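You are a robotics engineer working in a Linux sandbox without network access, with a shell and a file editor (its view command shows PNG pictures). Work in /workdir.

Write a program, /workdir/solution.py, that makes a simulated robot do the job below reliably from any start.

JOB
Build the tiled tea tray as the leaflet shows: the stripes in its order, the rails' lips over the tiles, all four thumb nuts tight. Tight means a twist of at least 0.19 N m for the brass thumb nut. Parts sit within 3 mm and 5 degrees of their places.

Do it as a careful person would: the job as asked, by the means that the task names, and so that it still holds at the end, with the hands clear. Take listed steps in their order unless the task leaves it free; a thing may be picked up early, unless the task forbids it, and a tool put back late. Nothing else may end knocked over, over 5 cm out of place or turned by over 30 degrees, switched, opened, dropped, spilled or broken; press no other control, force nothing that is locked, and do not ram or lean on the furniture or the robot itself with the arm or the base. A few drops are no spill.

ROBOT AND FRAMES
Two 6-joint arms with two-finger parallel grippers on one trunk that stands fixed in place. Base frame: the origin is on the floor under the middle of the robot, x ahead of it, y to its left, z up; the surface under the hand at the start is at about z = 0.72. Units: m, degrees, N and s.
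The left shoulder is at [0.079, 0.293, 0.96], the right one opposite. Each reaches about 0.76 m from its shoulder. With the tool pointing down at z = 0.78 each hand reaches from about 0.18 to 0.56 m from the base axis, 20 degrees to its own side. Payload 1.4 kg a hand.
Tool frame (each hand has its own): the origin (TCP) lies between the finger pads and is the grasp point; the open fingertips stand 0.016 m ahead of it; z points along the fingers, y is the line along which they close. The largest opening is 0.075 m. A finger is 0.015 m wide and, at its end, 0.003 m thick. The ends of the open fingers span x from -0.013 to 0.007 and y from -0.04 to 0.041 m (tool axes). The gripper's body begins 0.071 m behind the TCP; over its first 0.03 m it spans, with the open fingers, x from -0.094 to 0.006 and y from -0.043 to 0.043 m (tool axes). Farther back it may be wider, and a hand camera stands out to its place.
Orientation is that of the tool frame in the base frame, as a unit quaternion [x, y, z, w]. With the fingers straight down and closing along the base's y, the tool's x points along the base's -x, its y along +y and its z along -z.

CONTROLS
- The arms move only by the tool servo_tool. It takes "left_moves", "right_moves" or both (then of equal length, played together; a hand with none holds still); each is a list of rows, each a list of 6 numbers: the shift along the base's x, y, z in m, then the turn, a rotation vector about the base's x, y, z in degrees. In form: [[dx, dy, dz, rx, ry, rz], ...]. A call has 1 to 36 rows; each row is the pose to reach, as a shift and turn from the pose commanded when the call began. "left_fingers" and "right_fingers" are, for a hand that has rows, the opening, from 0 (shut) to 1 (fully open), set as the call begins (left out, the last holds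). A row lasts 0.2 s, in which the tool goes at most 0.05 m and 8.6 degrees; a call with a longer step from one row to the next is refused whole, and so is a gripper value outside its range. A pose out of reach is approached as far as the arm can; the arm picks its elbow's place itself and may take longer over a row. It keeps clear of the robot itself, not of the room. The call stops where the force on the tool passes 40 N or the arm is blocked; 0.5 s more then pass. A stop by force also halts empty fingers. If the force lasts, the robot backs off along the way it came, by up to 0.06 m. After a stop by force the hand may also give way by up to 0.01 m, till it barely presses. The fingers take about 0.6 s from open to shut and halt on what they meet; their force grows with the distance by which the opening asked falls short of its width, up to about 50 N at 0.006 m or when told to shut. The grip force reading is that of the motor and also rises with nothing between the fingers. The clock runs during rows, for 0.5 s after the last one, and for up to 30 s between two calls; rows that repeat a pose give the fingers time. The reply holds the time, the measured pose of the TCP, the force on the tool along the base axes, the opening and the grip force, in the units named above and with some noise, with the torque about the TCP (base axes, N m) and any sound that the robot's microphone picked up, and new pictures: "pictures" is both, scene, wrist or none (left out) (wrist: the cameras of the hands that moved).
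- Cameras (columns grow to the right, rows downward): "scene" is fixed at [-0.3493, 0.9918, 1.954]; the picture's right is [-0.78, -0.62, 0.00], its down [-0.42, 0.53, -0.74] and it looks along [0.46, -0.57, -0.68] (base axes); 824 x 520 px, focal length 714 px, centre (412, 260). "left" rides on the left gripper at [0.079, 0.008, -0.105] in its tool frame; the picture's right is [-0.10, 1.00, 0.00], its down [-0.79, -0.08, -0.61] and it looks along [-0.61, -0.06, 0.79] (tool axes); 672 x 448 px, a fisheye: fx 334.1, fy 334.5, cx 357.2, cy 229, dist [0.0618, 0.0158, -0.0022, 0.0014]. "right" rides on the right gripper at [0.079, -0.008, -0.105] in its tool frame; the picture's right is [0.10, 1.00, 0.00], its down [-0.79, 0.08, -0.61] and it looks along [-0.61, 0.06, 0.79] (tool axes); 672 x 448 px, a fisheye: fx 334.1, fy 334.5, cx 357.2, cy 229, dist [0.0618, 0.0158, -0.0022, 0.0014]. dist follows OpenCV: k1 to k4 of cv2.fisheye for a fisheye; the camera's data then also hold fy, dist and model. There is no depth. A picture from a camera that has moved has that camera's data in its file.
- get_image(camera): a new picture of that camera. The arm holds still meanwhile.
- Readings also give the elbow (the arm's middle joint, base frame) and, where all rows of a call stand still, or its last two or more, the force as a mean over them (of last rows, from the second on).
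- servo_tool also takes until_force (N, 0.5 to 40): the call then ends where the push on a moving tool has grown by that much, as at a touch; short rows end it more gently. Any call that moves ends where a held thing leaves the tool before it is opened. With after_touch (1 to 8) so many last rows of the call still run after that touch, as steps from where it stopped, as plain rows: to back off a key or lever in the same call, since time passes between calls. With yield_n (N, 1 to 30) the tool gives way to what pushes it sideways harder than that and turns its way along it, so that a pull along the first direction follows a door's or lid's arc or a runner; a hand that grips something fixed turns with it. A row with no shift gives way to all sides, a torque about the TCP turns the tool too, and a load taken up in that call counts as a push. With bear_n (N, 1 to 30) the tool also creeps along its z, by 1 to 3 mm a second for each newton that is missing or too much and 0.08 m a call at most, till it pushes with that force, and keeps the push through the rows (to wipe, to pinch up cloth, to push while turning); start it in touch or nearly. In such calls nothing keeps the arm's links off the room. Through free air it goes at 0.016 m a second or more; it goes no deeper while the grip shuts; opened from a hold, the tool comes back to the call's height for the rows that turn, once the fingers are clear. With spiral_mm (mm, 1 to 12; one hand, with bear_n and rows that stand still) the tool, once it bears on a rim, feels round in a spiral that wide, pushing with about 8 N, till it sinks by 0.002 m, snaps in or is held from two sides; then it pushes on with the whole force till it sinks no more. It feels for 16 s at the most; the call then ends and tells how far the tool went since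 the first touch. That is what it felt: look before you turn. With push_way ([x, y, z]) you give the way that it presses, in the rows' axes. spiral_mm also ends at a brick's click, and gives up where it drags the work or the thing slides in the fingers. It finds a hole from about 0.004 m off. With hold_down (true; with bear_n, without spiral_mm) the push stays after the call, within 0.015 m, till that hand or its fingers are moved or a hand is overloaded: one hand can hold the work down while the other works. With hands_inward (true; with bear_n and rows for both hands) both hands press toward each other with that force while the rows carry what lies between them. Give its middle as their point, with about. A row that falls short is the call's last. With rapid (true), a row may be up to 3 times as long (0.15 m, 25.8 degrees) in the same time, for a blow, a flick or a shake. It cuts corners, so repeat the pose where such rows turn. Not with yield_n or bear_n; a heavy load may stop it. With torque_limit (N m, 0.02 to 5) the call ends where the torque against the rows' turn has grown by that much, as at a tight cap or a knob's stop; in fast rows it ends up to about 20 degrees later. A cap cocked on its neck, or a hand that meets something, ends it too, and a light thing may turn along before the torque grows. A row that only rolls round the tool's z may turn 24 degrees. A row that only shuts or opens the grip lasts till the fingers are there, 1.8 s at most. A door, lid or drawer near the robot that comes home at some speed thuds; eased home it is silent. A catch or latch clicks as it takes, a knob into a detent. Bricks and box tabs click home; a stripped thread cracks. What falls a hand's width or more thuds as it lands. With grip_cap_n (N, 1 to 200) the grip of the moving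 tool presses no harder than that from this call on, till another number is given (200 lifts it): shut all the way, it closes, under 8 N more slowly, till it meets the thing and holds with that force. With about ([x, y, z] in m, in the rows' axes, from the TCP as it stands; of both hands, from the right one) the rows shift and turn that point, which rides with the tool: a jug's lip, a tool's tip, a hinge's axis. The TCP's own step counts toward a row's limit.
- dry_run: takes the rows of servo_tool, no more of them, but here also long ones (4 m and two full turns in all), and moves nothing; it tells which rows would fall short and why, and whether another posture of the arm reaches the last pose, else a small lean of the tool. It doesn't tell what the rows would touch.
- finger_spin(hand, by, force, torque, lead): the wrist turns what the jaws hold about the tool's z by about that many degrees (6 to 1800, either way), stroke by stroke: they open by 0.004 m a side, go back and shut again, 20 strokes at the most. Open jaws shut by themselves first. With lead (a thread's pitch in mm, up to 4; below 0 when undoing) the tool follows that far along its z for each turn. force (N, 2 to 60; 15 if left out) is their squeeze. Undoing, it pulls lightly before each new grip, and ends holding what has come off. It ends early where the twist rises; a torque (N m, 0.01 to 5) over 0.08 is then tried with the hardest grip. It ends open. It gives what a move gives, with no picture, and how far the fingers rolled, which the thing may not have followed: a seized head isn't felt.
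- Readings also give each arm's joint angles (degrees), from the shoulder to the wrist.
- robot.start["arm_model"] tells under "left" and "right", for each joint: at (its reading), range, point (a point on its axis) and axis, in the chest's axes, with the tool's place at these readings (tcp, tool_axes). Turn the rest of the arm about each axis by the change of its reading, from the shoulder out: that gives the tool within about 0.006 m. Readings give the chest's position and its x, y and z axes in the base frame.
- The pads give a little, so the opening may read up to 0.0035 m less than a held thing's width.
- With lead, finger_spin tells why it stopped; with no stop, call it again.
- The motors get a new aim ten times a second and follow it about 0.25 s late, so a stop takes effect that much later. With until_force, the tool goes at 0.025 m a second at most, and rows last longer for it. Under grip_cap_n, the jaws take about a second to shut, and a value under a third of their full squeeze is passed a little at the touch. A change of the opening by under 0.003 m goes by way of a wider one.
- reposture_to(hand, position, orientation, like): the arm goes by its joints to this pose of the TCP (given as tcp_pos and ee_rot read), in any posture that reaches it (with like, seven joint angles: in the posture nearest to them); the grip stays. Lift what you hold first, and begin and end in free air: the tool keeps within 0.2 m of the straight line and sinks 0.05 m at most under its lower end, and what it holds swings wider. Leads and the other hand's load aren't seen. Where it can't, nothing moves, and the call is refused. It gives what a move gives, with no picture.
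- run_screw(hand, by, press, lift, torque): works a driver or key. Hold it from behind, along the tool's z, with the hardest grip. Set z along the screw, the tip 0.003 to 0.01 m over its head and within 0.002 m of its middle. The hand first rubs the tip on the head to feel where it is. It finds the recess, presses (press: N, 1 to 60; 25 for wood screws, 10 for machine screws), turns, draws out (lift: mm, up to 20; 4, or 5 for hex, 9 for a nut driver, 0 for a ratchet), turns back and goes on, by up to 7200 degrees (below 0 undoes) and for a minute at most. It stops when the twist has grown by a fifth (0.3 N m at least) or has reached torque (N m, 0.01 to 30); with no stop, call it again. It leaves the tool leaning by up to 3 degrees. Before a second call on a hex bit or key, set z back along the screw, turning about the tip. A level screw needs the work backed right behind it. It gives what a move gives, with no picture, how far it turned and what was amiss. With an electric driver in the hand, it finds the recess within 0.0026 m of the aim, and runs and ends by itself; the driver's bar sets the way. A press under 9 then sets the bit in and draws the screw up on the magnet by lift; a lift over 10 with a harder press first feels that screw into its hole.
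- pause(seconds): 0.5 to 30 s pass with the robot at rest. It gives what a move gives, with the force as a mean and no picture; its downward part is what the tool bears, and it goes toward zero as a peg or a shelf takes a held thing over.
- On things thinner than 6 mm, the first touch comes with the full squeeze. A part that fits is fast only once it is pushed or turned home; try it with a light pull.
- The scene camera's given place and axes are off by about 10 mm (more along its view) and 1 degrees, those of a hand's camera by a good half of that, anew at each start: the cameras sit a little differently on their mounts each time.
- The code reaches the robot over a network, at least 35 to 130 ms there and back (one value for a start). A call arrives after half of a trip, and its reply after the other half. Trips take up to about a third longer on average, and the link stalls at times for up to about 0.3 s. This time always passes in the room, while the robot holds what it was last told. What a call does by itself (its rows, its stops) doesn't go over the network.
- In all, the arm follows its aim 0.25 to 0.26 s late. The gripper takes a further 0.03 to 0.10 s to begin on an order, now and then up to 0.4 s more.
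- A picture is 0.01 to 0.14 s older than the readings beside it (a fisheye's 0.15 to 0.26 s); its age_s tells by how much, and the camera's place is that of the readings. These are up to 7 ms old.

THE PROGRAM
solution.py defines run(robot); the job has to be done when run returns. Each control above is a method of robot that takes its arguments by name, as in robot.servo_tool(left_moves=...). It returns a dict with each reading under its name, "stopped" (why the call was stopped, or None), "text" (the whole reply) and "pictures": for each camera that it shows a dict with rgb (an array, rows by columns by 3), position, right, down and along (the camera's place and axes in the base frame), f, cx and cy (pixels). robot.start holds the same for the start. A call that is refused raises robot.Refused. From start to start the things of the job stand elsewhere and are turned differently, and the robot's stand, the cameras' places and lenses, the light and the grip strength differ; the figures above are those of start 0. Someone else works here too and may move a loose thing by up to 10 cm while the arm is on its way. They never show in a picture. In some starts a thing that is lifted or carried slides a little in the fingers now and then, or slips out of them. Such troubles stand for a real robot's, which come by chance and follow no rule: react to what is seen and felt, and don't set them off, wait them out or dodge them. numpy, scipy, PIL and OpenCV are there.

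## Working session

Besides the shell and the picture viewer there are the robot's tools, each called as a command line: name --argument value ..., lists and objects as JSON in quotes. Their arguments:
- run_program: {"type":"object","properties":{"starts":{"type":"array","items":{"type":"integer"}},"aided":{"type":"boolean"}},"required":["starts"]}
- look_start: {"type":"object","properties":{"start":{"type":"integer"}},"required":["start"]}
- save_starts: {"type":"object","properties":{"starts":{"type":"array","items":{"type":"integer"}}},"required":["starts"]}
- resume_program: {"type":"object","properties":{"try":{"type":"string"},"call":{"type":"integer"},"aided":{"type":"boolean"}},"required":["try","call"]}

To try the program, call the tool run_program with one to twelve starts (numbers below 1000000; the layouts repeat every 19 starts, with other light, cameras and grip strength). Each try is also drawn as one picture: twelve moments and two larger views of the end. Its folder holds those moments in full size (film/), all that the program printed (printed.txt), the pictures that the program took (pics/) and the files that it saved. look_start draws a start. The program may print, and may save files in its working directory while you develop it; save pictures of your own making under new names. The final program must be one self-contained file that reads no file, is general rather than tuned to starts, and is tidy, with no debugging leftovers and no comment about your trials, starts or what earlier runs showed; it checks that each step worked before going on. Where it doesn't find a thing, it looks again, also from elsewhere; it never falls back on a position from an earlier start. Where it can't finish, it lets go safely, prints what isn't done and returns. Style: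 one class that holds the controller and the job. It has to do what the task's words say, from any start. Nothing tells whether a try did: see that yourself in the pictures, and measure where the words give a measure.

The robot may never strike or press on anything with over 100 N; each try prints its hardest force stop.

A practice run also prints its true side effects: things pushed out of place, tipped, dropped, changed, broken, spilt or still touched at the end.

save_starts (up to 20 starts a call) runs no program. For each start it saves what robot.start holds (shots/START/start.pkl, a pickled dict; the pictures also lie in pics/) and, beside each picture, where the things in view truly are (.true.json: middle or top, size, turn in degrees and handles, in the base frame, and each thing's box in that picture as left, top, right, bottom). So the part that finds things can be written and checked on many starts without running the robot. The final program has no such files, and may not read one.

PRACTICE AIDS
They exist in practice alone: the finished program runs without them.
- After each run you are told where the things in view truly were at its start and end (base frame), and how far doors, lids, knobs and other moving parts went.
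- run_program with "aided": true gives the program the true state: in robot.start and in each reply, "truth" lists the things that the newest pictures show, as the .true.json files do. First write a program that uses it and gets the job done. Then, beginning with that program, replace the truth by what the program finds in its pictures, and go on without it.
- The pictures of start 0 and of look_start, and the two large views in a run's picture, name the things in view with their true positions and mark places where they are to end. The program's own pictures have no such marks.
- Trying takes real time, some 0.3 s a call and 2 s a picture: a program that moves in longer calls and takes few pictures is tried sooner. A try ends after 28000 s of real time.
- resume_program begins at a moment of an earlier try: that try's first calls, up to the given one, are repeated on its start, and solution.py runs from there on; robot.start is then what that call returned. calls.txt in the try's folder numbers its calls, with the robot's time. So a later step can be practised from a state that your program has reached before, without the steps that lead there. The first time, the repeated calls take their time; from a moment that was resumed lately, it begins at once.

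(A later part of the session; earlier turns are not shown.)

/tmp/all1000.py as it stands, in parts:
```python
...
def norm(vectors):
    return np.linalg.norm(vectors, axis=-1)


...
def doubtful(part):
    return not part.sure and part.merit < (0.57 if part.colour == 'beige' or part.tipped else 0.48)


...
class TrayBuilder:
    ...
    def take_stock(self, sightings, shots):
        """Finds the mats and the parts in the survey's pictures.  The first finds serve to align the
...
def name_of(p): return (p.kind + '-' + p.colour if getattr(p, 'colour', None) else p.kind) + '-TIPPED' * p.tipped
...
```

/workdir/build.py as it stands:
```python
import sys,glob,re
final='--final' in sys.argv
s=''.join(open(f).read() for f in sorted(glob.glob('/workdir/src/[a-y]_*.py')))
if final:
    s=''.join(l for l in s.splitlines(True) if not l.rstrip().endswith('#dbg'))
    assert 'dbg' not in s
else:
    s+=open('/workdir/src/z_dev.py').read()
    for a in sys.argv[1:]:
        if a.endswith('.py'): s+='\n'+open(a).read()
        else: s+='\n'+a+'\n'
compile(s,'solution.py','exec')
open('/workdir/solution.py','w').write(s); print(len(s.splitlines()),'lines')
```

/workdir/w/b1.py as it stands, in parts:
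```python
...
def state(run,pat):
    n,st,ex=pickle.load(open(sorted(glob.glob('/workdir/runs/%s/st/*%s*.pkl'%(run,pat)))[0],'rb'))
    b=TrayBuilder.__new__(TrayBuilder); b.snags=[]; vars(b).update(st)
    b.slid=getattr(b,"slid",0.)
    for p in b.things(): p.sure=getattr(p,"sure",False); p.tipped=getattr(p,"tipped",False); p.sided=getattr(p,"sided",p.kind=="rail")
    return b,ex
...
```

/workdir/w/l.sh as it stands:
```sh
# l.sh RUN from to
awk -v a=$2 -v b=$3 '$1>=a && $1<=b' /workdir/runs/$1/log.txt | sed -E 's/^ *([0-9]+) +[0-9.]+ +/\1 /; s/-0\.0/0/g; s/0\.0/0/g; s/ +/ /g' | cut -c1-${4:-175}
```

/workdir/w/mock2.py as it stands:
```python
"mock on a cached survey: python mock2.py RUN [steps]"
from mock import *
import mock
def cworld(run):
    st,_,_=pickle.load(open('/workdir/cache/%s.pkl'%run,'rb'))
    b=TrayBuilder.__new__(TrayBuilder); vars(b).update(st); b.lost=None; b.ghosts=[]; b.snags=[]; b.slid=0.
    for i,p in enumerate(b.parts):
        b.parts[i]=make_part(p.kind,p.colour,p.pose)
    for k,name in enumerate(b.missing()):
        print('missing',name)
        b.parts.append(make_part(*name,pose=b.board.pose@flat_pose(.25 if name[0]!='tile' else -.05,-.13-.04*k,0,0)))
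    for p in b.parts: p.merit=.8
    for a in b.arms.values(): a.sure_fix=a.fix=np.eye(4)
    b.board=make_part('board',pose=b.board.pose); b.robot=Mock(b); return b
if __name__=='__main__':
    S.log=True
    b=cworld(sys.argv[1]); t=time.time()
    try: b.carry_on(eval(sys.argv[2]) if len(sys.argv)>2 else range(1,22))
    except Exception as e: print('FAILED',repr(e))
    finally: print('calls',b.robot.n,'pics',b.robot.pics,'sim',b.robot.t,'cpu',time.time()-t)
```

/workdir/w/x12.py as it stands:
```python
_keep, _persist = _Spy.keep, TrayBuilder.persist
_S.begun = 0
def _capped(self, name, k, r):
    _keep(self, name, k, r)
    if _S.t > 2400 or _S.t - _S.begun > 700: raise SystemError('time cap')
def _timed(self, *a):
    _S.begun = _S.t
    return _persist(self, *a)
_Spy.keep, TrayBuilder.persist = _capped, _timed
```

```bash
cd /workdir/w; cat > d3.py <<'E'
from b1 import *
for g in sys.argv[1:]:
  for d in sorted(glob.glob('/workdir/runs/'+g)):
    run=os.path.basename(d)
    try: b,(sightings,shots)=state(run,'shots'); old,_=state(run,'step1.')
    except Exception as e:
        try: b,(sightings,shots)=state(run,'shots'); old,_=state(run,'step1')
        except Exception as e: print(run,e); continue
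    t=time.time(); b.take_stock(sightings,shots)
    diff=[]
    for p in b.parts:
        q=min([q for q in old.parts if (q.kind,q.colour)==(p.kind,p.colour)],key=lambda q:norm((q.pose-p.pose)[:3,3]))
        dd=norm((q.pose-p.pose)[:3,3])*1000
        if dd>2.5 or doubtful(p): diff.append((name_of(p),round(dd),round(float(p.merit),2)))
    print(run,len(old.parts),len(b.parts),diff,'clutter',len(b.clutter),'%.0fs'%(time.time()-t),flush=True)
E
export OMP_NUM_THREADS=1; (python d3.py '020_*' > /tmp/o1 2>&1 &) ; timeout 550 python d3.py '019_*' > /tmp/o2 2>&1; sleep 10; cat /tmp/o1 /tmp/o2 | cut -c1-200
```

```text
020_start130 20 20 [('nut', 2, 0.0), ('nut', 1, 0.0)] clutter 2 15s
020_start131 20 20 [] clutter 4 9s
020_start132 20 20 [] clutter 2 10s
020_start133 20 20 [] clutter 2 16s
020_start135 20 20 [('nut', 2, 0.0), ('nut', 0, 0.0)] clutter 2 19s
020_start136 20 20 [('nut', 0, 0.0)] clutter 2 11s
020_start137 20 20 [] clutter 2 10s
020_start138 20 20 [] clutter 2 11s
020_start139 20 20 [] clutter 2 9s
020_start140 20 20 [] clutter 3 9s
020_start141 20 20 [] clutter 2 15s
020_start951 19 20 [('rail', 6, 0.8), ('rail', 6, 0.75), ('tile-white', 10, 0.88), ('tile-grey', 9, 0.83), ('tile-beige', 10, 0.93), ('tile-grey', 9, 0.92), ('tile-black', 11, 0.83), ('tile-white', 8,
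019_start119 20 20 [] clutter 2 12s
019_start120 20 20 [] clutter 2 12s
019_start121 20 20 [] clutter 2 9s
019_start122 20 20 [] clutter 2 12s
019_start123 20 20 [] clutter 2 10s
019_start124 20 20 [('nut', 0, 0.0)] clutter 3 15s
019_start125 20 20 [] clutter 2 13s
019_start126 20 20 [] clutter 2 10s
019_start127 20 20 [] clutter 2 12s
019_start128 20 20 [('nut', 0, 0.0)] clutter 2 13s
019_start129 20 20 [] clutter 3 15s
019_start134 20 20 [('tile-white', 3, 0.94), ('tile-white', 4, 0.91), ('tile-white', 3, 0.86), ('tile-black', 4, 0.78), ('tile-grey', 3, 0.81), ('tile-grey', 4, 0.79), ('tile-beige', 3, 0.91), ('tile-
```

```bash
cd /workdir/w; export OMP_NUM_THREADS=1; timeout 500 python mock2.py 017_start115 | tail -15 | cut -c1-200; cd ..; for r in runs/020_start13[1-9] runs/020_start140; do echo $r $(grep TROUBLE $r/log.txt | cut -c20-70 | tr '\n' ';'); done; grep -h TWIST runs/020*/log.txt | cut -c1-110 | awk '{print $NF}' | tr '\n' ' '
```

```text
 439  949.6 NUT 0.80 [0.0 0.0 5.7]
 441  953.0 NUT 0.80 [0.0 0.0 5.7]
 443  959.0 NUT 0.80 [0.0 0.0 5.1]
 445  965.0 NUT 0.80 [0.0 0.0 4.5]
 447  971.0 NUT 0.80 [0.0 0.0 3.9]
 449  977.0 NUT 0.80 [0.0 0.0 3.3]
 451  983.0 NUT 0.80 [0.0 0.0 2.7]
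 453  989.0 NUT 0.80 [0.0 0.0 2.1]
 455  995.0 NUT 0.80 [0.0 0.0 1.5]
 457 1001.0 NUT 0.80 [0.0 0.0 0.9]
 459 1007.0 NUT 0.80 [0.0 0.0 0.3]
 461 1013.0 NUT 0.80 [0.0 0.0 0.0]
 466 1020.4 TWIST idle 0.03 [37.0]
 468 1023.2 NUT 0.80 [0.0 0.0 0.0]
calls 468 pics 239 sim 1023.2000000000005 cpu 39.41797471046448
runs/020_start131 the tile has slipped; the tile has slipped;
runs/020_start132 the tile is not where it was;
runs/020_start133 the tile is not where it was; a place is out of the right hand's reach;
runs/020_start135 a place is out of the left hand's reach;
runs/020_start136 the tile has slipped;
runs/020_start137 the tile is not where it was;
runs/020_start138 the tile is not where it was; something beside the tile is in the way of the fin; something beside the tile is in the way of the fin; something beside the tile is in the way of the fin;
runs/020_start139
runs/020_start140
30.0] 33.0] 33.0] 32.0] 32.0] 34.0] 30.0] 33.0] 33.0] 43.0] 37.0] 35.0] 32.0] [30.0] 31.0] 36.0] 31.0] [32.0] 33.0] 0.0] 32.0] 33.0] 34.0] 0.0] 36.0] 36.0] 31.0] 31.0] 32.0] 32.0] 33.0] [34.0] 43.0] 41.0] 32.0] 37.0] 5.0] 1.0] 34.0] 31.0] 36.0] 35.0] 35.0] 31.0] 
```

```bash
cd /workdir; for r in 133 135; do n=$(grep "a place is out" runs/020_start$r/log.txt | awk '{print $1}'); bash w/l.sh 020_start$r $((n-3)) $((n+3)) 170; echo; done; grep -E "TROUBLE|PLAN|scan|RAKE" runs/020_start138/log.txt | grep -B2 -A3 "something beside" | cut -c1-170
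```

```text
389 . r [292.9 -477.6 743.0 -15.1] lag [1.8 3.4 3.2 1.3 -0.3 -0.1] F [-0.4 1.0 15.9] Mz 02 G 50 gap 24.5 
389 gripped nut gap 24.50 of 25.60
390 . r [294.3 -477.2 756.6 -15.1] lag [1.3 0.2 -1.3 0.2 -0.2 0] F [0.4 -0.1 -2.3] Mz 02 G 50 gap 24.5 
391 . r [335.9 94.4 813.1 59.0] lag [0.4 0.5 -1.5 0.2 0.2 -0.2] F [0 0.1 0.4] Mz 06 G 50 gap 24.5 PIC 
391 look [-0.6 0.3 1.4 0.1 0.3 0.2] fix [-0.6 0.3 1.4 0.1 0.3 0.2] share 0.70 held 0.29 [0.6 0.5 23.4] [-2.0 -0.6 -14.9]
392 . r [333.5 100.4 797.9 59.3] lag [1.0 1.1 -2.1 0.3 0 0.1] F [3.1 4.5 0.7] Mz 01 G 50 gap 24.5 PIC 
392 firm [1.1 -0.7 -0.5 0 0 -0.3] fix [0.4 -0.4 0.9 0.1 0.3 -0.1] share 0.70 held 0.35 [2.2 0.4 23.6] [-2.8 5.2 -14.7]
392 TROUBLE a place is out of the right hand's reach
393 . r [333.4 100.4 797.9 59.3] lag [0.9 1.1 -2.1 0.2 0.1 0.1] F [2.2 3.3 -0.2] Mz 02 G 50 gap 24.5 
394 . r [330.9 95.9 832.6 59.3] lag [0.6 0.8 -1.4 0 0 0] F [-1.4 -2.4 -1.2] Mz 00 G 50 gap 24.5 
395 . r [454.3 -110 780.2 -0.4] lag [1.0 -0.9 0.3 0.1 -0.2 0.3] F [-0.9 -0.6 0.8] Mz 03 G 50 gap 24.5 PIC 
395 look [1.8 -1.8 -0.2 0.1 0.1 0] fix [1.8 -1.8 -0.2 0.1 0.1 0] share 0.69 held 0.29 [0.3 0.3 23.6] [-1.9 -1.7 -14.9]

547 . r [290.7 -302.8 843.0 36.2] lag [0.2 -0.8 -0.8 -0.1 0 -0.1] F [1.8 -0.1 -0.2] Mz 06 G 39 gap 0 PIC 
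547 look [0 0 0 0 0 0] fix [0 0 0 0 0 0] share None
547 nut [(0.42, 53, 727), (0.38, 0, 721), (0.34, 180, 741), (0.32, 22, 723), (0.31, 26, 724)]
547 scan [306.7 -296.7 720] found nut [307.1 -298.2 726.9 8.5] 0.63 missing []
548 . r [250.1 -490.9 950.5 -36.4] lag [-1.8 -1.2 0 0 -0.1 0] F [0.2 -1.0 1.3] Mz 02 G 39 gap 0 
549 . l [436.2 -119.9 841.1 -126.5] lag [-0.1 2.6 -1.0 -0.3 -0.2 0.4] F [-4.5 4.7 -0.9] Mz 09 G 0 gap 36.7 
550 . l [296.3 -287.8 768.1 -158.5] lag [1.9 2.4 -1.9 0.1 0.2 0.3] F [-0.3 0.8 1.4] Mz 04 G 0 gap 36.7 PIC 
550 look [-1.8 0.1 -0.1 0 -0.3 0] fix [-1.8 0.1 -0.1 0 -0.3 0] share 0.26 focus 0.60 [306.4 -299.4 726.1 7.4] tilt 48.81
550 PLAN nut [306.4 -299.4 726.1 7.4] left cost 3.38 off -104 rot [0 -42.0 0] spot [426.4 51.4 740 -86.4]
550 TROUBLE a place is out of the left hand's reach
551 . l [295.9 -287.9 768.1 -158.5] lag [1.2 1.6 -1.6 0.1 0.2 0.3] F [-0.6 0.4 0.6] Mz 02 G 0 gap 44.8 
552 . l [296.2 -286.6 819.8 -158.5] lag [-0.3 -0.7 -2.6 0 0 0] F [-0.4 0.1 -1.3] Mz 04 G 0 gap 44.8 
553 . l [323.4 358.5 947.1 14.7] lag [0.2 1.0 0 0.1 0.1 0.5] F [1.2 0.1 1.4] Mz 04 G 0 gap 44.8 

 197  472.1 scan [705.1 215.2 720.0] found tile-black [702.5 211.5 721.2 -51.0] 0.87 missing []
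 198  495.0 PLAN tile-black [703.4 211.4 720.0 -51.2] left cost 5.19 off -38.48 rot [13.6 -31.8 -3.9] spot [465.8 83.6 740.0 -34.8]
 200  497.8 TROUBLE something beside the tile is in the way of the fingers
 204  510.1 scan [703.4 211.4 720.0] found tile-black [702.6 211.4 720.9 -51.1] 0.81 missing []
 205  531.4 PLAN tile-black [703.5 211.7 720.0 -51.2] left cost 5.30 off -48.48 rot [13.6 -31.8 -3.9] spot [465.8 83.6 740.0 -34.8]
 207  534.3 TROUBLE something beside the tile is in the way of the fingers
 211  545.4 scan [703.5 211.7 720.0] found tile-black [702.2 211.2 721.2 -51.1] 0.76 missing []
 212  565.4 PLAN tile-black [703.3 211.6 720.0 -51.2] left cost 5.62 off -58.48 rot [13.6 -31.8 -3.9] spot [465.8 83.6 740.0 -34.8]
 214  568.4 TROUBLE something beside the tile is in the way of the fingers
 218  580.0 scan [703.3 211.6 720.0] found tile-black [706.0 211.5 718.7 -51.5] 0.70 missing []
 219  601.1 PLAN tile-black [706.4 210.6 720.0 -51.3] left cost 7.72 off -70.28 rot [0.0 -40.0 0.0] spot [465.8 83.6 740.0 -34.8]
 229  621.5 PLAN tile-black [462.8 84.7 740.0 -35.0] left cost 0.52 off -42.23 rot [0.0 -8.0 0.0] spot None
```

```bash
cd /workdir; cp -r src src_021; python build.py w/x12.py
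```

```text
2793 lines
```

run_program --starts '[142,143,144,145,146,147,148,149,150,151,152,153]'

```text
start 142: the program ran to its end; ended at 1584 s after 651 calls; force stops 0; side effects: none; picture: runs/021_start142/film.png
truly, at the start (base frame, m): walnut base board middle [0.456, -0.047, 0.746], turned -88.0 degrees; wide white tile middle [0.591, 0.2, 0.733], turned -89.0 degrees; narrow grey tile middle [0.631, 0.038, 0.725], turned 151.0 degrees; wide white tile middle [0.588, 0.327, 0.733], turned -89.0 degrees; narrow black tile middle [0.589, 0.287, 0.733], turned -89.0 degrees; wide beige tile middle [0.59, 0.247, 0.733], turned -89.0 degrees; narrow black tile middle [0.435, 0.203, 0.733], turned -89.0 degrees; wide white tile middle [0.436, 0.163, 0.733], turned -89.0 degrees; narrow grey tile middle [0.587, 0.367, 0.733], turned -89.0 degrees; wide beige tile middle [0.433, 0.276, 0.733], turned -89.0 degrees; narrow grey tile middle [0.434, 0.236, 0.733], turned -89.0 degrees; wide white tile middle [0.432, 0.323, 0.733], turned -89.0 degrees; narrow black tile middle [0.431, 0.363, 0.733], turned -89.0 degrees; long rail middle [0.53, -0.28, 0.735], turned 0.0 degrees; handle bar middle [0.6, -0.403, 0.749], turned -90.0 degrees; long rail middle [0.53, -0.338, 0.735], turned 0.0 degrees
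truly, at the end (base frame, m): walnut base board middle [0.454, -0.047, 0.746], turned -89.0 degrees; wide white tile middle [0.457, -0.155, 0.735], turned -88.0 degrees; narrow grey tile middle [0.457, -0.131, 0.735], turned 91.0 degrees; wide white tile middle [0.455, -0.061, 0.735], turned -89.0 degrees; narrow black tile middle [0.458, -0.179, 0.735], turned -89.0 degrees; wide beige tile middle [0.456, -0.108, 0.735], turned -89.0 degrees; narrow black tile middle [0.455, -0.038, 0.735], turned -89.0 degrees; wide white tile middle [0.453, 0.032, 0.735], turned -89.0 degrees; narrow grey tile middle [0.456, -0.084, 0.735], turned -89.0 degrees; wide beige tile middle [0.454, -0.015, 0.735], turned -88.0 degrees; narrow grey tile middle [0.453, 0.055, 0.735], turned -89.0 degrees; wide white tile middle [0.452, 0.078, 0.735], turned -89.0 degrees; narrow black tile middle [0.454, 0.008, 0.735], turned -88.0 degrees; long rail middle [0.374, -0.049, 0.74], turned -89.0 degrees; handle bar middle [0.451, 0.105, 0.768], turned -89.0 degrees; long rail middle [0.535, -0.045, 0.74], turned 91.0 degrees
The tray is built.
calls 651 t 1584.2 wall 3978 cpu 87

start 143: the program ran to its end; ended at 1654 s after 651 calls; force stops 2, the hardest at 40 N; side effects: none; picture: runs/021_start143/film.png
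truly, at the start (base frame, m): walnut base board middle [0.485, -0.049, 0.746], turned -88.0 degrees; wide white tile middle [0.588, 0.192, 0.733], turned -90.0 degrees; narrow grey tile middle [0.665, 0.079, 0.729], turned 8.0 degrees; wide white tile middle [0.588, 0.319, 0.733], turned -90.0 degrees; narrow black tile middle [0.588, 0.279, 0.733], turned -90.0 degrees; wide beige tile middle [0.672, 0.239, 0.732], turned 90.0 degrees; narrow black tile middle [0.432, 0.199, 0.733], turned -90.0 degrees; wide white tile middle [0.432, 0.159, 0.733], turned -90.0 degrees; narrow grey tile middle [0.588, 0.359, 0.733], turned -90.0 degrees; wide beige tile middle [0.432, 0.272, 0.733], turned -90.0 degrees; narrow grey tile middle [0.335, 0.295, 0.725], turned -2.0 degrees; wide white tile middle [0.432, 0.319, 0.733], turned -90.0 degrees; narrow black tile middle [0.432, 0.359, 0.733], turned -90.0 degrees; long rail middle [0.53, -0.28, 0.735], turned 0.0 degrees; handle bar middle [0.6, -0.403, 0.749], turned -90.0 degrees; long rail middle [0.53, -0.338, 0.735], turned 0.0 degrees
truly, at the end (base frame, m): walnut base board middle [0.487, -0.05, 0.746], turned -90.0 degrees; wide white tile middle [0.488, -0.158, 0.735], turned -89.0 degrees; narrow grey tile middle [0.488, -0.134, 0.735], turned 90.0 degrees; wide white tile middle [0.488, -0.064, 0.735], turned -90.0 degrees; narrow black tile middle [0.488, -0.183, 0.735], turned -90.0 degrees; wide beige tile middle [0.488, -0.111, 0.735], turned 90.0 degrees; narrow black tile middle [0.488, -0.041, 0.735], turned -90.0 degrees; wide white tile middle [0.488, 0.028, 0.735], turned -90.0 degrees; narrow grey tile middle [0.487, -0.087, 0.735], turned -90.0 degrees; wide beige tile middle [0.488, -0.018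, 0.735], turned -90.0 degrees; narrow grey tile middle [0.488, 0.052, 0.735], turned -90.0 degrees; wide white tile middle [0.488, 0.075, 0.735], turned -90.0 degrees; narrow black tile middle [0.488, 0.005, 0.735], turned -90.0 degrees; long rail middle [0.407, -0.051, 0.74], turned -90.0 degrees; handle bar middle [0.486, 0.103, 0.768], turned -90.0 degrees; long rail middle [0.568, -0.05, 0.74], turned 90.0 degrees
The tray is built.
calls 651 t 1653.5 wall 4210 cpu 87

start 144: the program ran to its end; ended at 1537 s after 611 calls; force stops 0; side effects: none; picture: runs/021_start144/film.png
truly, at the start (base frame, m): walnut base board middle [0.42, -0.11, 0.746], turned -90.0 degrees; wide white tile middle [0.538, 0.141, 0.733], turned -90.0 degrees; narrow grey tile middle [0.538, 0.101, 0.733], turned -90.0 degrees; wide white tile middle [0.538, 0.268, 0.733], turned -90.0 degrees; narrow black tile middle [0.677, 0.165, 0.725], turned -169.0 degrees; wide beige tile middle [0.538, 0.188, 0.733], turned -90.0 degrees; narrow black tile middle [0.382, 0.148, 0.733], turned -90.0 degrees; wide white tile middle [0.382, 0.108, 0.733], turned -90.0 degrees; narrow grey tile middle [0.538, 0.308, 0.733], turned -90.0 degrees; wide beige tile middle [0.382, 0.221, 0.733], turned -90.0 degrees; narrow grey tile middle [0.382, 0.181, 0.733], turned -90.0 degrees; wide white tile middle [0.382, 0.268, 0.733], turned -90.0 degrees; narrow black tile middle [0.382, 0.308, 0.733], turned -90.0 degrees; long rail middle [0.48, -0.33, 0.735], turned 0.0 degrees; handle bar middle [0.55, -0.453, 0.749], turned -90.0 degrees; long rail middle [0.48, -0.388, 0.735], turned 0.0 degrees
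truly, at the end (base frame, m): walnut base board middle [0.421, -0.11, 0.746], turned -90.0 degrees; wide white tile middle [0.421, -0.218, 0.735], turned -90.0 degrees; narrow grey tile middle [0.421, -0.194, 0.735], turned -90.0 degrees; wide white tile middle [0.42, -0.125, 0.735], turned -90.0 degrees; narrow black tile middle [0.421, -0.242, 0.735], turned -90.0 degrees; wide beige tile middle [0.421, -0.171, 0.735], turned -90.0 degrees; narrow black tile middle [0.42, -0.102, 0.735], turned -90.0 degrees; wide white tile middle [0.422, -0.032, 0.735], turned -90.0 degrees; narrow grey tile middle [0.42, -0.148, 0.735], turned -90.0 degrees; wide beige tile middle [0.422, -0.079, 0.735], turned -90.0 degrees; narrow grey tile middle [0.422, -0.008, 0.735], turned -90.0 degrees; wide white tile middle [0.422, 0.015, 0.735], turned -90.0 degrees; narrow black tile middle [0.422, -0.055, 0.735], turned -90.0 degrees; long rail middle [0.341, -0.11, 0.74], turned -90.0 degrees; handle bar middle [0.423, 0.042, 0.768], turned -90.0 degrees; long rail middle [0.501, -0.112, 0.74], turned 90.0 degrees
The tray is built.
calls 611 t 1537.0 wall 3855 cpu 85

start 145: the program ran to its end; ended at 1470 s after 593 calls; force stops 0; side effects: none; picture: runs/021_start145/film.png
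truly, at the start (base frame, m): walnut base board middle [0.42, 0.04, 0.746], turned -90.0 degrees; wide white tile middle [0.538, 0.291, 0.733], turned -90.0 degrees; narrow grey tile middle [0.292, 0.055, 0.725], turned 175.0 degrees; wide white tile middle [0.538, 0.418, 0.733], turned -90.0 degrees; narrow black tile middle [0.702, 0.338, 0.725], turned 17.0 degrees; wide beige tile middle [0.538, 0.338, 0.733], turned -90.0 degrees; narrow black tile middle [0.632, 0.145, 0.725], turned 18.0 degrees; wide white tile middle [0.382, 0.258, 0.733], turned -90.0 degrees; narrow grey tile middle [0.538, 0.458, 0.733], turned -90.0 degrees; wide beige tile middle [0.382, 0.371, 0.733], turned -90.0 degrees; narrow grey tile middle [0.551, 0.244, 0.733], turned 95.0 degrees; wide white tile middle [0.382, 0.418, 0.733], turned -90.0 degrees; narrow black tile middle [0.28, 0.403, 0.725], turned -1.0 degrees; long rail middle [0.48, -0.18, 0.735], turned 0.0 degrees; handle bar middle [0.55, -0.303, 0.749], turned -90.0 degrees; long rail middle [0.48, -0.238, 0.735], turned 0.0 degrees
truly, at the end (base frame, m): walnut base board middle [0.42, 0.04, 0.746], turned -90.0 degrees; wide white tile middle [0.42, 0.026, 0.735], turned -90.0 degrees; narrow grey tile middle [0.421, 0.142, 0.735], turned -90.0 degrees; wide white tile middle [0.42, -0.068, 0.735], turned -90.0 degrees; narrow black tile middle [0.42, -0.091, 0.735], turned 90.0 degrees; wide beige tile middle [0.42, -0.022, 0.735], turned -90.0 degrees; narrow black tile middle [0.42, 0.049, 0.735], turned 90.0 degrees; wide white tile middle [0.42, 0.165, 0.735], turned -90.0 degrees; narrow grey tile middle [0.42, -0.045, 0.735], turned -90.0 degrees; wide beige tile middle [0.42, 0.072, 0.735], turned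 -90.0 degrees; narrow grey tile middle [0.42, 0.002, 0.735], turned 90.0 degrees; wide white tile middle [0.42, 0.119, 0.735], turned -90.0 degrees; narrow black tile middle [0.42, 0.096, 0.735], turned -90.0 degrees; long rail middle [0.5, 0.04, 0.74], turned 90.0 degrees; handle bar middle [0.421, 0.193, 0.768], turned 90.0 degrees; long rail middle [0.339, 0.04, 0.74], turned -90.0 degrees
The tray is built.
calls 593 t 1469.6 wall 3756 cpu 73

start 146: the program ran to its end; ended at 1454 s after 606 calls; force stops 0; side effects: none; picture: runs/021_start146/film.png
truly, at the start (base frame, m): walnut base board middle [0.461, -0.012, 0.746], turned -91.0 degrees; wide white tile middle [0.595, 0.247, 0.733], turned -87.0 degrees; narrow grey tile middle [0.597, 0.207, 0.733], turned -87.0 degrees; wide white tile middle [0.588, 0.374, 0.733], turned -87.0 degrees; narrow black tile middle [0.59, 0.334, 0.733], turned -87.0 degrees; wide beige tile middle [0.592, 0.294, 0.733], turned -87.0 degrees; narrow black tile middle [0.444, 0.194, 0.733], turned -97.0 degrees; wide white tile middle [0.65, 0.091, 0.725], turned -97.0 degrees; narrow grey tile middle [0.586, 0.414, 0.733], turned -87.0 degrees; wide beige tile middle [0.435, 0.319, 0.733], turned -87.0 degrees; narrow grey tile middle [0.437, 0.279, 0.733], turned -87.0 degrees; wide white tile middle [0.432, 0.366, 0.733], turned -87.0 degrees; narrow black tile middle [0.43, 0.406, 0.733], turned -87.0 degrees; long rail middle [0.53, -0.23, 0.735], turned 0.0 degrees; handle bar middle [0.6, -0.353, 0.749], turned -90.0 degrees; long rail middle [0.53, -0.288, 0.735], turned 0.0 degrees
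truly, at the end (base frame, m): walnut base board middle [0.461, -0.013, 0.746], turned -91.0 degrees; wide white tile middle [0.461, -0.027, 0.735], turned -91.0 degrees; narrow grey tile middle [0.46, -0.097, 0.735], turned -91.0 degrees; wide white tile middle [0.463, 0.065, 0.735], turned -91.0 degrees; narrow black tile middle [0.459, -0.144, 0.735], turned -91.0 degrees; wide beige tile middle [0.46, -0.073, 0.735], turned -91.0 degrees; narrow black tile middle [0.462, -0.004, 0.735], turned -91.0 degrees; wide white tile middle [0.459, -0.121, 0.735], turned -91.0 degrees; narrow grey tile middle [0.461, -0.05, 0.735], turned -91.0 degrees; wide beige tile middle [0.462, 0.019, 0.735], turned -91.0 degrees; narrow grey tile middle [0.464, 0.089, 0.735], turned -91.0 degrees; wide white tile middle [0.464, 0.112, 0.735], turned -91.0 degrees; narrow black tile middle [0.463, 0.042, 0.735], turned -91.0 degrees; long rail middle [0.541, -0.015, 0.74], turned 89.0 degrees; handle bar middle [0.463, 0.14, 0.768], turned -91.0 degrees; long rail middle [0.38, -0.01, 0.74], turned -91.0 degrees
The tray is built.
calls 606 t 1453.6 wall 4058 cpu 77

start 147: the program ran to its end; ended at 1546 s after 613 calls; force stops 0; side effects: none; picture: runs/021_start147/film.png
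truly, at the start (base frame, m): walnut base board middle [0.47, -0.01, 0.746], turned -90.0 degrees; wide white tile middle [0.586, 0.244, 0.733], turned -91.0 degrees; narrow grey tile middle [0.585, 0.204, 0.733], turned -91.0 degrees; wide white tile middle [0.588, 0.371, 0.733], turned -91.0 degrees; narrow black tile middle [0.587, 0.331, 0.733], turned -91.0 degrees; wide beige tile middle [0.587, 0.291, 0.733], turned -91.0 degrees; narrow black tile middle [0.656, 0.142, 0.725], turned -104.0 degrees; wide white tile middle [0.429, 0.214, 0.733], turned -91.0 degrees; narrow grey tile middle [0.589, 0.411, 0.733], turned -91.0 degrees; wide beige tile middle [0.431, 0.327, 0.733], turned -91.0 degrees; narrow grey tile middle [0.402, 0.265, 0.733], turned -91.0 degrees; wide white tile middle [0.432, 0.374, 0.733], turned -91.0 degrees; narrow black tile middle [0.433, 0.414, 0.733], turned -91.0 degrees; long rail middle [0.53, -0.23, 0.735], turned 0.0 degrees; handle bar middle [0.6, -0.353, 0.749], turned -90.0 degrees; long rail middle [0.53, -0.288, 0.735], turned 0.0 degrees
truly, at the end (base frame, m): walnut base board middle [0.47, -0.011, 0.746], turned -90.0 degrees; wide white tile middle [0.47, -0.025, 0.735], turned -90.0 degrees; narrow grey tile middle [0.47, -0.049, 0.735], turned -90.0 degrees; wide white tile middle [0.469, -0.118, 0.735], turned -90.0 degrees; narrow black tile middle [0.47, -0.002, 0.735], turned -90.0 degrees; wide beige tile middle [0.47, -0.072, 0.735], turned -90.0 degrees; narrow black tile middle [0.47, -0.143, 0.735], turned -90.0 degrees; wide white tile middle [0.47, 0.115, 0.735], turned -90.0 degrees; narrow grey tile middle [0.47, -0.095, 0.735], turned -90.0 degrees; wide beige tile middle [0.47, 0.021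, 0.735], turned -90.0 degrees; narrow grey tile middle [0.47, 0.092, 0.735], turned -90.0 degrees; wide white tile middle [0.47, 0.067, 0.735], turned -90.0 degrees; narrow black tile middle [0.47, 0.044, 0.735], turned -90.0 degrees; long rail middle [0.55, -0.01, 0.74], turned 90.0 degrees; handle bar middle [0.469, 0.142, 0.768], turned -90.0 degrees; long rail middle [0.389, -0.01, 0.74], turned -90.0 degrees
The tray is built.
calls 613 t 1546.2 wall 4241 cpu 83

start 148: the program ran to its end; ended at 1528 s after 620 calls; force stops 0; side effects: none; picture: runs/021_start148/film.png
truly, at the start (base frame, m): walnut base board middle [0.461, -0.008, 0.746], turned -96.0 degrees; wide white tile middle [0.709, 0.095, 0.725], turned -1.0 degrees; narrow grey tile middle [0.588, 0.202, 0.733], turned -90.0 degrees; wide white tile middle [0.588, 0.369, 0.733], turned -90.0 degrees; narrow black tile middle [0.588, 0.329, 0.733], turned -90.0 degrees; wide beige tile middle [0.672, 0.277, 0.732], turned -89.0 degrees; narrow black tile middle [0.432, 0.249, 0.733], turned -90.0 degrees; wide white tile middle [0.432, 0.209, 0.733], turned -90.0 degrees; narrow grey tile middle [0.588, 0.409, 0.733], turned -90.0 degrees; wide beige tile middle [0.432, 0.322, 0.733], turned -90.0 degrees; narrow grey tile middle [0.432, 0.282, 0.733], turned -90.0 degrees; wide white tile middle [0.432, 0.369, 0.733], turned -90.0 degrees; narrow black tile middle [0.432, 0.409, 0.733], turned -90.0 degrees; long rail middle [0.53, -0.23, 0.735], turned 0.0 degrees; handle bar middle [0.6, -0.353, 0.749], turned -90.0 degrees; long rail middle [0.53, -0.288, 0.735], turned 0.0 degrees
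truly, at the end (base frame, m): walnut base board middle [0.461, -0.008, 0.746], turned -96.0 degrees; wide white tile middle [0.45, -0.115, 0.735], turned 84.0 degrees; narrow grey tile middle [0.458, -0.046, 0.735], turned -96.0 degrees; wide white tile middle [0.459, -0.022, 0.735], turned -96.0 degrees; narrow black tile middle [0.448, -0.139, 0.735], turned -96.0 degrees; wide beige tile middle [0.455, -0.068, 0.735], turned -96.0 degrees; narrow black tile middle [0.467, 0.047, 0.735], turned -96.0 degrees; wide white tile middle [0.47, 0.07, 0.735], turned -96.0 degrees; narrow grey tile middle [0.453, -0.091, 0.735], turned -96.0 degrees; wide beige tile middle [0.465, 0.023, 0.735], turned -96.0 degrees; narrow grey tile middle [0.472, 0.093, 0.735], turned -96.0 degrees; wide white tile middle [0.474, 0.116, 0.735], turned -96.0 degrees; narrow black tile middle [0.463, 0.0, 0.735], turned -96.0 degrees; long rail middle [0.541, -0.017, 0.74], turned 84.0 degrees; handle bar middle [0.478, 0.144, 0.768], turned 84.0 degrees; long rail middle [0.381, 0.001, 0.74], turned -96.0 degrees
The tray is built.
calls 620 t 1528.3 wall 4025 cpu 93

start 149: the program ran to its end; ended at 1636 s after 646 calls; force stops 0; side effects: none; picture: runs/021_start149/film.png
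truly, at the start (base frame, m): walnut base board middle [0.476, -0.108, 0.746], turned -90.0 degrees; wide white tile middle [0.588, 0.142, 0.733], turned -90.0 degrees; narrow grey tile middle [0.633, 0.029, 0.729], turned 24.0 degrees; wide white tile middle [0.588, 0.269, 0.733], turned -90.0 degrees; narrow black tile middle [0.588, 0.229, 0.733], turned -90.0 degrees; wide beige tile middle [0.588, 0.189, 0.733], turned -90.0 degrees; narrow black tile middle [0.432, 0.149, 0.733], turned -90.0 degrees; wide white tile middle [0.432, 0.109, 0.733], turned -90.0 degrees; narrow grey tile middle [0.588, 0.309, 0.733], turned -90.0 degrees; wide beige tile middle [0.432, 0.222, 0.733], turned -90.0 degrees; narrow grey tile middle [0.432, 0.182, 0.733], turned -90.0 degrees; wide white tile middle [0.432, 0.269, 0.733], turned -90.0 degrees; narrow black tile middle [0.399, 0.324, 0.733], turned -90.0 degrees; long rail middle [0.53, -0.33, 0.735], turned 0.0 degrees; handle bar middle [0.6, -0.453, 0.749], turned -90.0 degrees; long rail middle [0.53, -0.388, 0.735], turned 0.0 degrees
truly, at the end (base frame, m): walnut base board middle [0.476, -0.109, 0.746], turned -90.0 degrees; wide white tile middle [0.476, -0.216, 0.735], turned -90.0 degrees; narrow grey tile middle [0.476, -0.192, 0.735], turned 90.0 degrees; wide white tile middle [0.476, -0.123, 0.735], turned -90.0 degrees; narrow black tile middle [0.476, -0.239, 0.735], turned -90.0 degrees; wide beige tile middle [0.477, -0.169, 0.735], turned -90.0 degrees; narrow black tile middle [0.477, -0.1, 0.735], turned -90.0 degrees; wide white tile middle [0.477, -0.031, 0.735], turned -90.0 degrees; narrow grey tile middle [0.476, -0.146, 0.735], turned -90.0 degrees; wide beige tile middle [0.477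, -0.077, 0.735], turned -90.0 degrees; narrow grey tile middle [0.477, -0.007, 0.735], turned -90.0 degrees; wide white tile middle [0.477, 0.016, 0.735], turned -91.0 degrees; narrow black tile middle [0.477, -0.054, 0.735], turned -90.0 degrees; long rail middle [0.397, -0.108, 0.74], turned -90.0 degrees; handle bar middle [0.478, 0.044, 0.768], turned -90.0 degrees; long rail middle [0.557, -0.11, 0.74], turned 90.0 degrees
The tray is built.
calls 646 t 1635.8 wall 4461 cpu 103

start 150: the program ran to its end; ended at 1729 s after 675 calls; force stops 0; side effects: none; picture: runs/021_start150/film.png
truly, at the start (base frame, m): walnut base board middle [0.469, -0.016, 0.746], turned -87.0 degrees; wide white tile middle [0.588, 0.241, 0.733], turned -90.0 degrees; narrow grey tile middle [0.699, 0.18, 0.725], turned 9.0 degrees; wide white tile middle [0.588, 0.368, 0.733], turned -90.0 degrees; narrow black tile middle [0.61, 0.096, 0.725], turned -173.0 degrees; wide beige tile middle [0.588, 0.288, 0.733], turned -90.0 degrees; narrow black tile middle [0.432, 0.248, 0.733], turned -90.0 degrees; wide white tile middle [0.432, 0.208, 0.733], turned -90.0 degrees; narrow grey tile middle [0.774, 0.341, 0.725], turned -17.0 degrees; wide beige tile middle [0.432, 0.321, 0.733], turned -90.0 degrees; narrow grey tile middle [0.432, 0.281, 0.733], turned -90.0 degrees; wide white tile middle [0.432, 0.368, 0.733], turned -90.0 degrees; narrow black tile middle [0.432, 0.408, 0.733], turned -90.0 degrees; long rail middle [0.53, -0.23, 0.735], turned 0.0 degrees; handle bar middle [0.6, -0.353, 0.749], turned -90.0 degrees; long rail middle [0.53, -0.288, 0.735], turned 0.0 degrees
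truly, at the end (base frame, m): walnut base board middle [0.469, -0.017, 0.746], turned -88.0 degrees; wide white tile middle [0.47, -0.031, 0.735], turned -88.0 degrees; narrow grey tile middle [0.471, -0.054, 0.735], turned 93.0 degrees; wide white tile middle [0.474, -0.124, 0.735], turned -87.0 degrees; narrow black tile middle [0.475, -0.148, 0.735], turned -87.0 degrees; wide beige tile middle [0.472, -0.077, 0.735], turned -87.0 degrees; narrow black tile middle [0.467, 0.038, 0.735], turned -88.0 degrees; wide white tile middle [0.466, 0.061, 0.735], turned -88.0 degrees; narrow grey tile middle [0.473, -0.1, 0.735], turned -87.0 degrees; wide beige tile middle [0.468, 0.015, 0.735], turned -88.0 degrees; narrow grey tile middle [0.465, 0.085, 0.735], turned -88.0 degrees; wide white tile middle [0.464, 0.108, 0.735], turned -88.0 degrees; narrow black tile middle [0.469, -0.008, 0.735], turned -88.0 degrees; long rail middle [0.549, -0.012, 0.74], turned 92.0 degrees; handle bar middle [0.462, 0.136, 0.768], turned -87.0 degrees; long rail middle [0.389, -0.02, 0.74], turned -88.0 degrees
The tray is built.
calls 675 t 1728.7 wall 4487 cpu 101

start 151: the program ran to its end; ended at 1472 s after 591 calls; force stops 0; side effects: none; picture: runs/021_start151/film.png
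truly, at the start (base frame, m): walnut base board middle [0.365, 0.001, 0.746], turned -89.0 degrees; wide white tile middle [0.488, 0.241, 0.733], turned -90.0 degrees; narrow grey tile middle [0.587, 0.077, 0.725], turned 86.0 degrees; wide white tile middle [0.637, 0.199, 0.725], turned 18.0 degrees; narrow black tile middle [0.488, 0.328, 0.733], turned -90.0 degrees; wide beige tile middle [0.488, 0.288, 0.733], turned -90.0 degrees; narrow black tile middle [0.332, 0.248, 0.733], turned -90.0 degrees; wide white tile middle [0.332, 0.208, 0.733], turned -90.0 degrees; narrow grey tile middle [0.537, 0.363, 0.733], turned 92.0 degrees; wide beige tile middle [0.332, 0.321, 0.733], turned -90.0 degrees; narrow grey tile middle [0.332, 0.281, 0.733], turned -90.0 degrees; wide white tile middle [0.332, 0.368, 0.733], turned -90.0 degrees; narrow black tile middle [0.235, 0.323, 0.725], turned -3.0 degrees; long rail middle [0.43, -0.23, 0.735], turned 0.0 degrees; handle bar middle [0.5, -0.353, 0.749], turned -90.0 degrees; long rail middle [0.43, -0.288, 0.735], turned 0.0 degrees
truly, at the end (base frame, m): walnut base board middle [0.366, 0.001, 0.746], turned -89.0 degrees; wide white tile middle [0.366, -0.013, 0.735], turned -89.0 degrees; narrow grey tile middle [0.368, -0.082, 0.735], turned 91.0 degrees; wide white tile middle [0.367, -0.105, 0.735], turned 91.0 degrees; narrow black tile middle [0.368, -0.129, 0.735], turned -89.0 degrees; wide beige tile middle [0.367, -0.059, 0.735], turned -89.0 degrees; narrow black tile middle [0.366, 0.01, 0.735], turned -89.0 degrees; wide white tile middle [0.365, 0.08, 0.735], turned -89.0 degrees; narrow grey tile middle [0.366, -0.036, 0.735], turned 91.0 degrees; wide beige tile middle [0.366, 0.033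, 0.735], turned -89.0 degrees; narrow grey tile middle [0.364, 0.103, 0.735], turned -89.0 degrees; wide white tile middle [0.364, 0.126, 0.735], turned -89.0 degrees; narrow black tile middle [0.365, 0.056, 0.735], turned -89.0 degrees; long rail middle [0.446, 0.002, 0.74], turned 91.0 degrees; handle bar middle [0.364, 0.154, 0.768], turned -89.0 degrees; long rail middle [0.285, -0.001, 0.74], turned -89.0 degrees
The tray is built.
calls 591 t 1472.4 wall 3853 cpu 73

start 152: the program ran to its end; ended at 1680 s after 660 calls; force stops 0; side effects: none; picture: runs/021_start152/film.png
truly, at the start (base frame, m): walnut base board middle [0.42, -0.06, 0.746], turned -90.0 degrees; wide white tile middle [0.537, 0.188, 0.733], turned -89.0 degrees; narrow grey tile middle [0.6, 0.121, 0.731], turned -112.0 degrees; wide white tile middle [0.535, 0.315, 0.733], turned -89.0 degrees; narrow black tile middle [0.536, 0.275, 0.733], turned -89.0 degrees; wide beige tile middle [0.662, 0.246, 0.725], turned -5.0 degrees; narrow black tile middle [0.381, 0.193, 0.733], turned -89.0 degrees; wide white tile middle [0.382, 0.153, 0.733], turned -89.0 degrees; narrow grey tile middle [0.534, 0.355, 0.733], turned -89.0 degrees; wide beige tile middle [0.38, 0.266, 0.733], turned -89.0 degrees; narrow grey tile middle [0.38, 0.226, 0.733], turned -89.0 degrees; wide white tile middle [0.379, 0.313, 0.733], turned -89.0 degrees; narrow black tile middle [0.378, 0.353, 0.733], turned -89.0 degrees; long rail middle [0.48, -0.28, 0.735], turned 0.0 degrees; handle bar middle [0.55, -0.403, 0.749], turned -90.0 degrees; long rail middle [0.48, -0.338, 0.735], turned 0.0 degrees
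truly, at the end (base frame, m): walnut base board middle [0.42, -0.061, 0.746], turned -90.0 degrees; wide white tile middle [0.421, -0.168, 0.735], turned -90.0 degrees; narrow grey tile middle [0.42, -0.145, 0.735], turned -90.0 degrees; wide white tile middle [0.421, -0.076, 0.735], turned -90.0 degrees; narrow black tile middle [0.421, -0.193, 0.735], turned -90.0 degrees; wide beige tile middle [0.42, -0.122, 0.735], turned -90.0 degrees; narrow black tile middle [0.421, -0.052, 0.735], turned -90.0 degrees; wide white tile middle [0.421, 0.018, 0.735], turned -90.0 degrees; narrow grey tile middle [0.421, -0.099, 0.735], turned -90.0 degrees; wide beige tile middle [0.421, -0.029, 0.735], turned -90.0 degrees; narrow grey tile middle [0.421, 0.041, 0.735], turned -90.0 degrees; wide white tile middle [0.421, 0.065, 0.735], turned -90.0 degrees; narrow black tile middle [0.42, -0.005, 0.735], turned -90.0 degrees; long rail middle [0.34, -0.061, 0.74], turned -90.0 degrees; handle bar middle [0.42, 0.092, 0.768], turned -90.0 degrees; long rail middle [0.501, -0.062, 0.74], turned 90.0 degrees
The tray is built.
calls 660 t 1679.5 wall 4330 cpu 110

start 153: the program ran to its end; ended at 2129 s after 916 calls; force stops 0; side effects: none; picture: runs/021_start153/film.png
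truly, at the start (base frame, m): walnut base board middle [0.361, -0.375, 0.746], turned -135.0 degrees; wide white tile middle [0.615, -0.389, 0.731], turned 138.0 degrees; narrow grey tile middle [0.537, -0.383, 0.725], turned 148.0 degrees; wide white tile middle [0.712, -0.191, 0.733], turned -135.0 degrees; narrow black tile middle [0.683, -0.219, 0.733], turned -135.0 degrees; wide beige tile middle [0.655, -0.247, 0.733], turned -135.0 degrees; narrow black tile middle [0.517, -0.165, 0.733], turned -135.0 degrees; wide white tile middle [0.488, -0.193, 0.733], turned -135.0 degrees; narrow grey tile middle [0.74, -0.162, 0.733], turned -135.0 degrees; wide beige tile middle [0.568, -0.113, 0.733], turned -135.0 degrees; narrow grey tile middle [0.54, -0.142, 0.733], turned -135.0 degrees; wide white tile middle [0.601, -0.08, 0.733], turned -135.0 degrees; narrow black tile middle [0.63, -0.052, 0.733], turned -135.0 degrees; long rail middle [0.247, -0.573, 0.735], turned -45.0 degrees; handle bar middle [0.21, -0.709, 0.749], turned -135.0 degrees; long rail middle [0.206, -0.614, 0.735], turned -45.0 degrees
truly, at the end (base frame, m): walnut base board middle [0.371, -0.383, 0.746], turned -131.0 degrees; wide white tile middle [0.423, -0.323, 0.735], turned 49.0 degrees; narrow grey tile middle [0.438, -0.306, 0.735], turned 49.0 degrees; wide white tile middle [0.3, -0.464, 0.735], turned -131.0 degrees; narrow black tile middle [0.284, -0.482, 0.735], turned -131.0 degrees; wide beige tile middle [0.331, -0.428, 0.735], turned -131.0 degrees; narrow black tile middle [0.407, -0.34, 0.735], turned -131.0 degrees; wide white tile middle [0.453, -0.288, 0.735], turned -131.0 degrees; narrow grey tile middle [0.315, -0.446, 0.735], turned -131.0 degrees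; wide beige tile middle [0.392, -0.358, 0.735], turned -131.0 degrees; narrow grey tile middle [0.346, -0.411, 0.735], turned -131.0 degrees; wide white tile middle [0.362, -0.393, 0.735], turned -131.0 degrees; narrow black tile middle [0.377, -0.376, 0.735], turned -131.0 degrees; long rail middle [0.31, -0.331, 0.74], turned -131.0 degrees; handle bar middle [0.472, -0.268, 0.768], turned -131.0 degrees; long rail middle [0.432, -0.436, 0.74], turned 49.0 degrees
The tray is built.
calls 916 t 2129.0 wall 5238 cpu 182
```

```bash
cd /workdir; for r in runs/021_*; do echo ${r#runs/021_} $(grep TROUBLE $r/log.txt | awk '{$2="";$3="";print}' | cut -c1-50 | tr '\n' ';'); done; for r in runs/021_*; do echo ${r#runs/021_} $(grep TWIST $r/log.txt | sed 's/.*idle//; s/\.0//g' | tr '\n' ';'); done; grep -n -i "stop\|force" runs/021_start143/log.txt | grep -v torque | cut -c1-200 | head
```

```text
start142 377 a place is out of the right hand's reach;
start143 131 the tile is not where it was;504 the left hand was stopped;587 the fingers missed the nut;
start144 123 a place is out of the left hand's reach;158 the tile is not where it was;
start145
start146
start147 417 the nut has slipped;551 the nut has slipped;
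start148 154 something beside the tile is in the way of t;
start149 245 the tile is not where it was;
start150 76 the tile has slipped;113 the tile has slipped;196 the tile has slipped;299 the tile has slipped;
start151 234 a place is out of the left hand's reach;
start152
start153 389 the rail does not go over its studs;613 a nut does not get tight;676 a nut has left its stud;824 a nut does not get tight;
start142 03 [13 36]; 03 [11 26 36]; 03 [29 41]; 04 [27 37];
start143 03 [27 29 22 17 18 36]; 05 [0 -2 1 1 5 4 7 6 17 -1]; 03 [24 30]; 05 [31]; 03 [4 22 31];
start144 03 [30]; 03 [11 20 27 34]; 03 [30]; 03 [24 33];
start145 03 [23 9 27 33]; 03 [9 24 34]; 03 [24 31]; 03 [30];
start146 03 [10 22 22 35]; 04 [17 23 32]; 03 [26 31]; 06 [4 19 28 36];
start147 04 [21 26 36]; 03 [15 22 31]; 03 [28 30]; 03 [17 23 30];
start148 03 [19 25 27 48]; 03 [18 9 27 36]; 03 [16 22 27 26 13 28 39]; 05 [20 27 18 19 35];
start149 03 [24 30]; 03 [10 18 27 37]; 05 [31]; 03 [12 16 21 28 31];
start150 03 [16 21 33]; 03 [26 31]; 05 [22 31]; 03 [15 24 36];
start151 03 [9 23 35]; 03 [23 36]; 03 [8 13 20 31]; 03 [34];
start152 03 [9 22 30]; 03 [26 32]; 04 [36]; 03 [33];
start153 03 [23 33]; 03 [15 27 35]; 03 [7 0 8 3 3 5 3 3 4 5]; 03 [3 4 7 5 -1 -1 0 1 4 4]; 03 [5 0 6 4 -1 -2 -1 0 0 3]; 04 [-3 -3 -3 1 -2 0 0 -2 0 -6]; 03 [3 6 7 0 0 1 4 5 3 -1]; 03 [13 20 26 36]; 03 [16 33];
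1135: 504 1236.1    . l [616.3 70.5 839.8 -113.0] lag [-0.0 0.0 0.0 0.0 0.0 0.0] F [0.0 -0.1 0.3] Mz -0.04 G 0 gap 27.4 stopped in row 1 (left hand): the force on the tool passed its limit at 40 N (th
1136: 504 1236.1 TROUBLE the left hand was stopped
1137: 505 1237.0    . l [607.9 75.3 829.4 -111.5] lag [0.0 -0.0 0.0 0.0 0.0 0.0] F [7.6 -3.5 -1.6] Mz 0.00 G 0 gap 26.1 stopped in row 1 (left hand): the force on the tool passed its limit at 40 N (th
```

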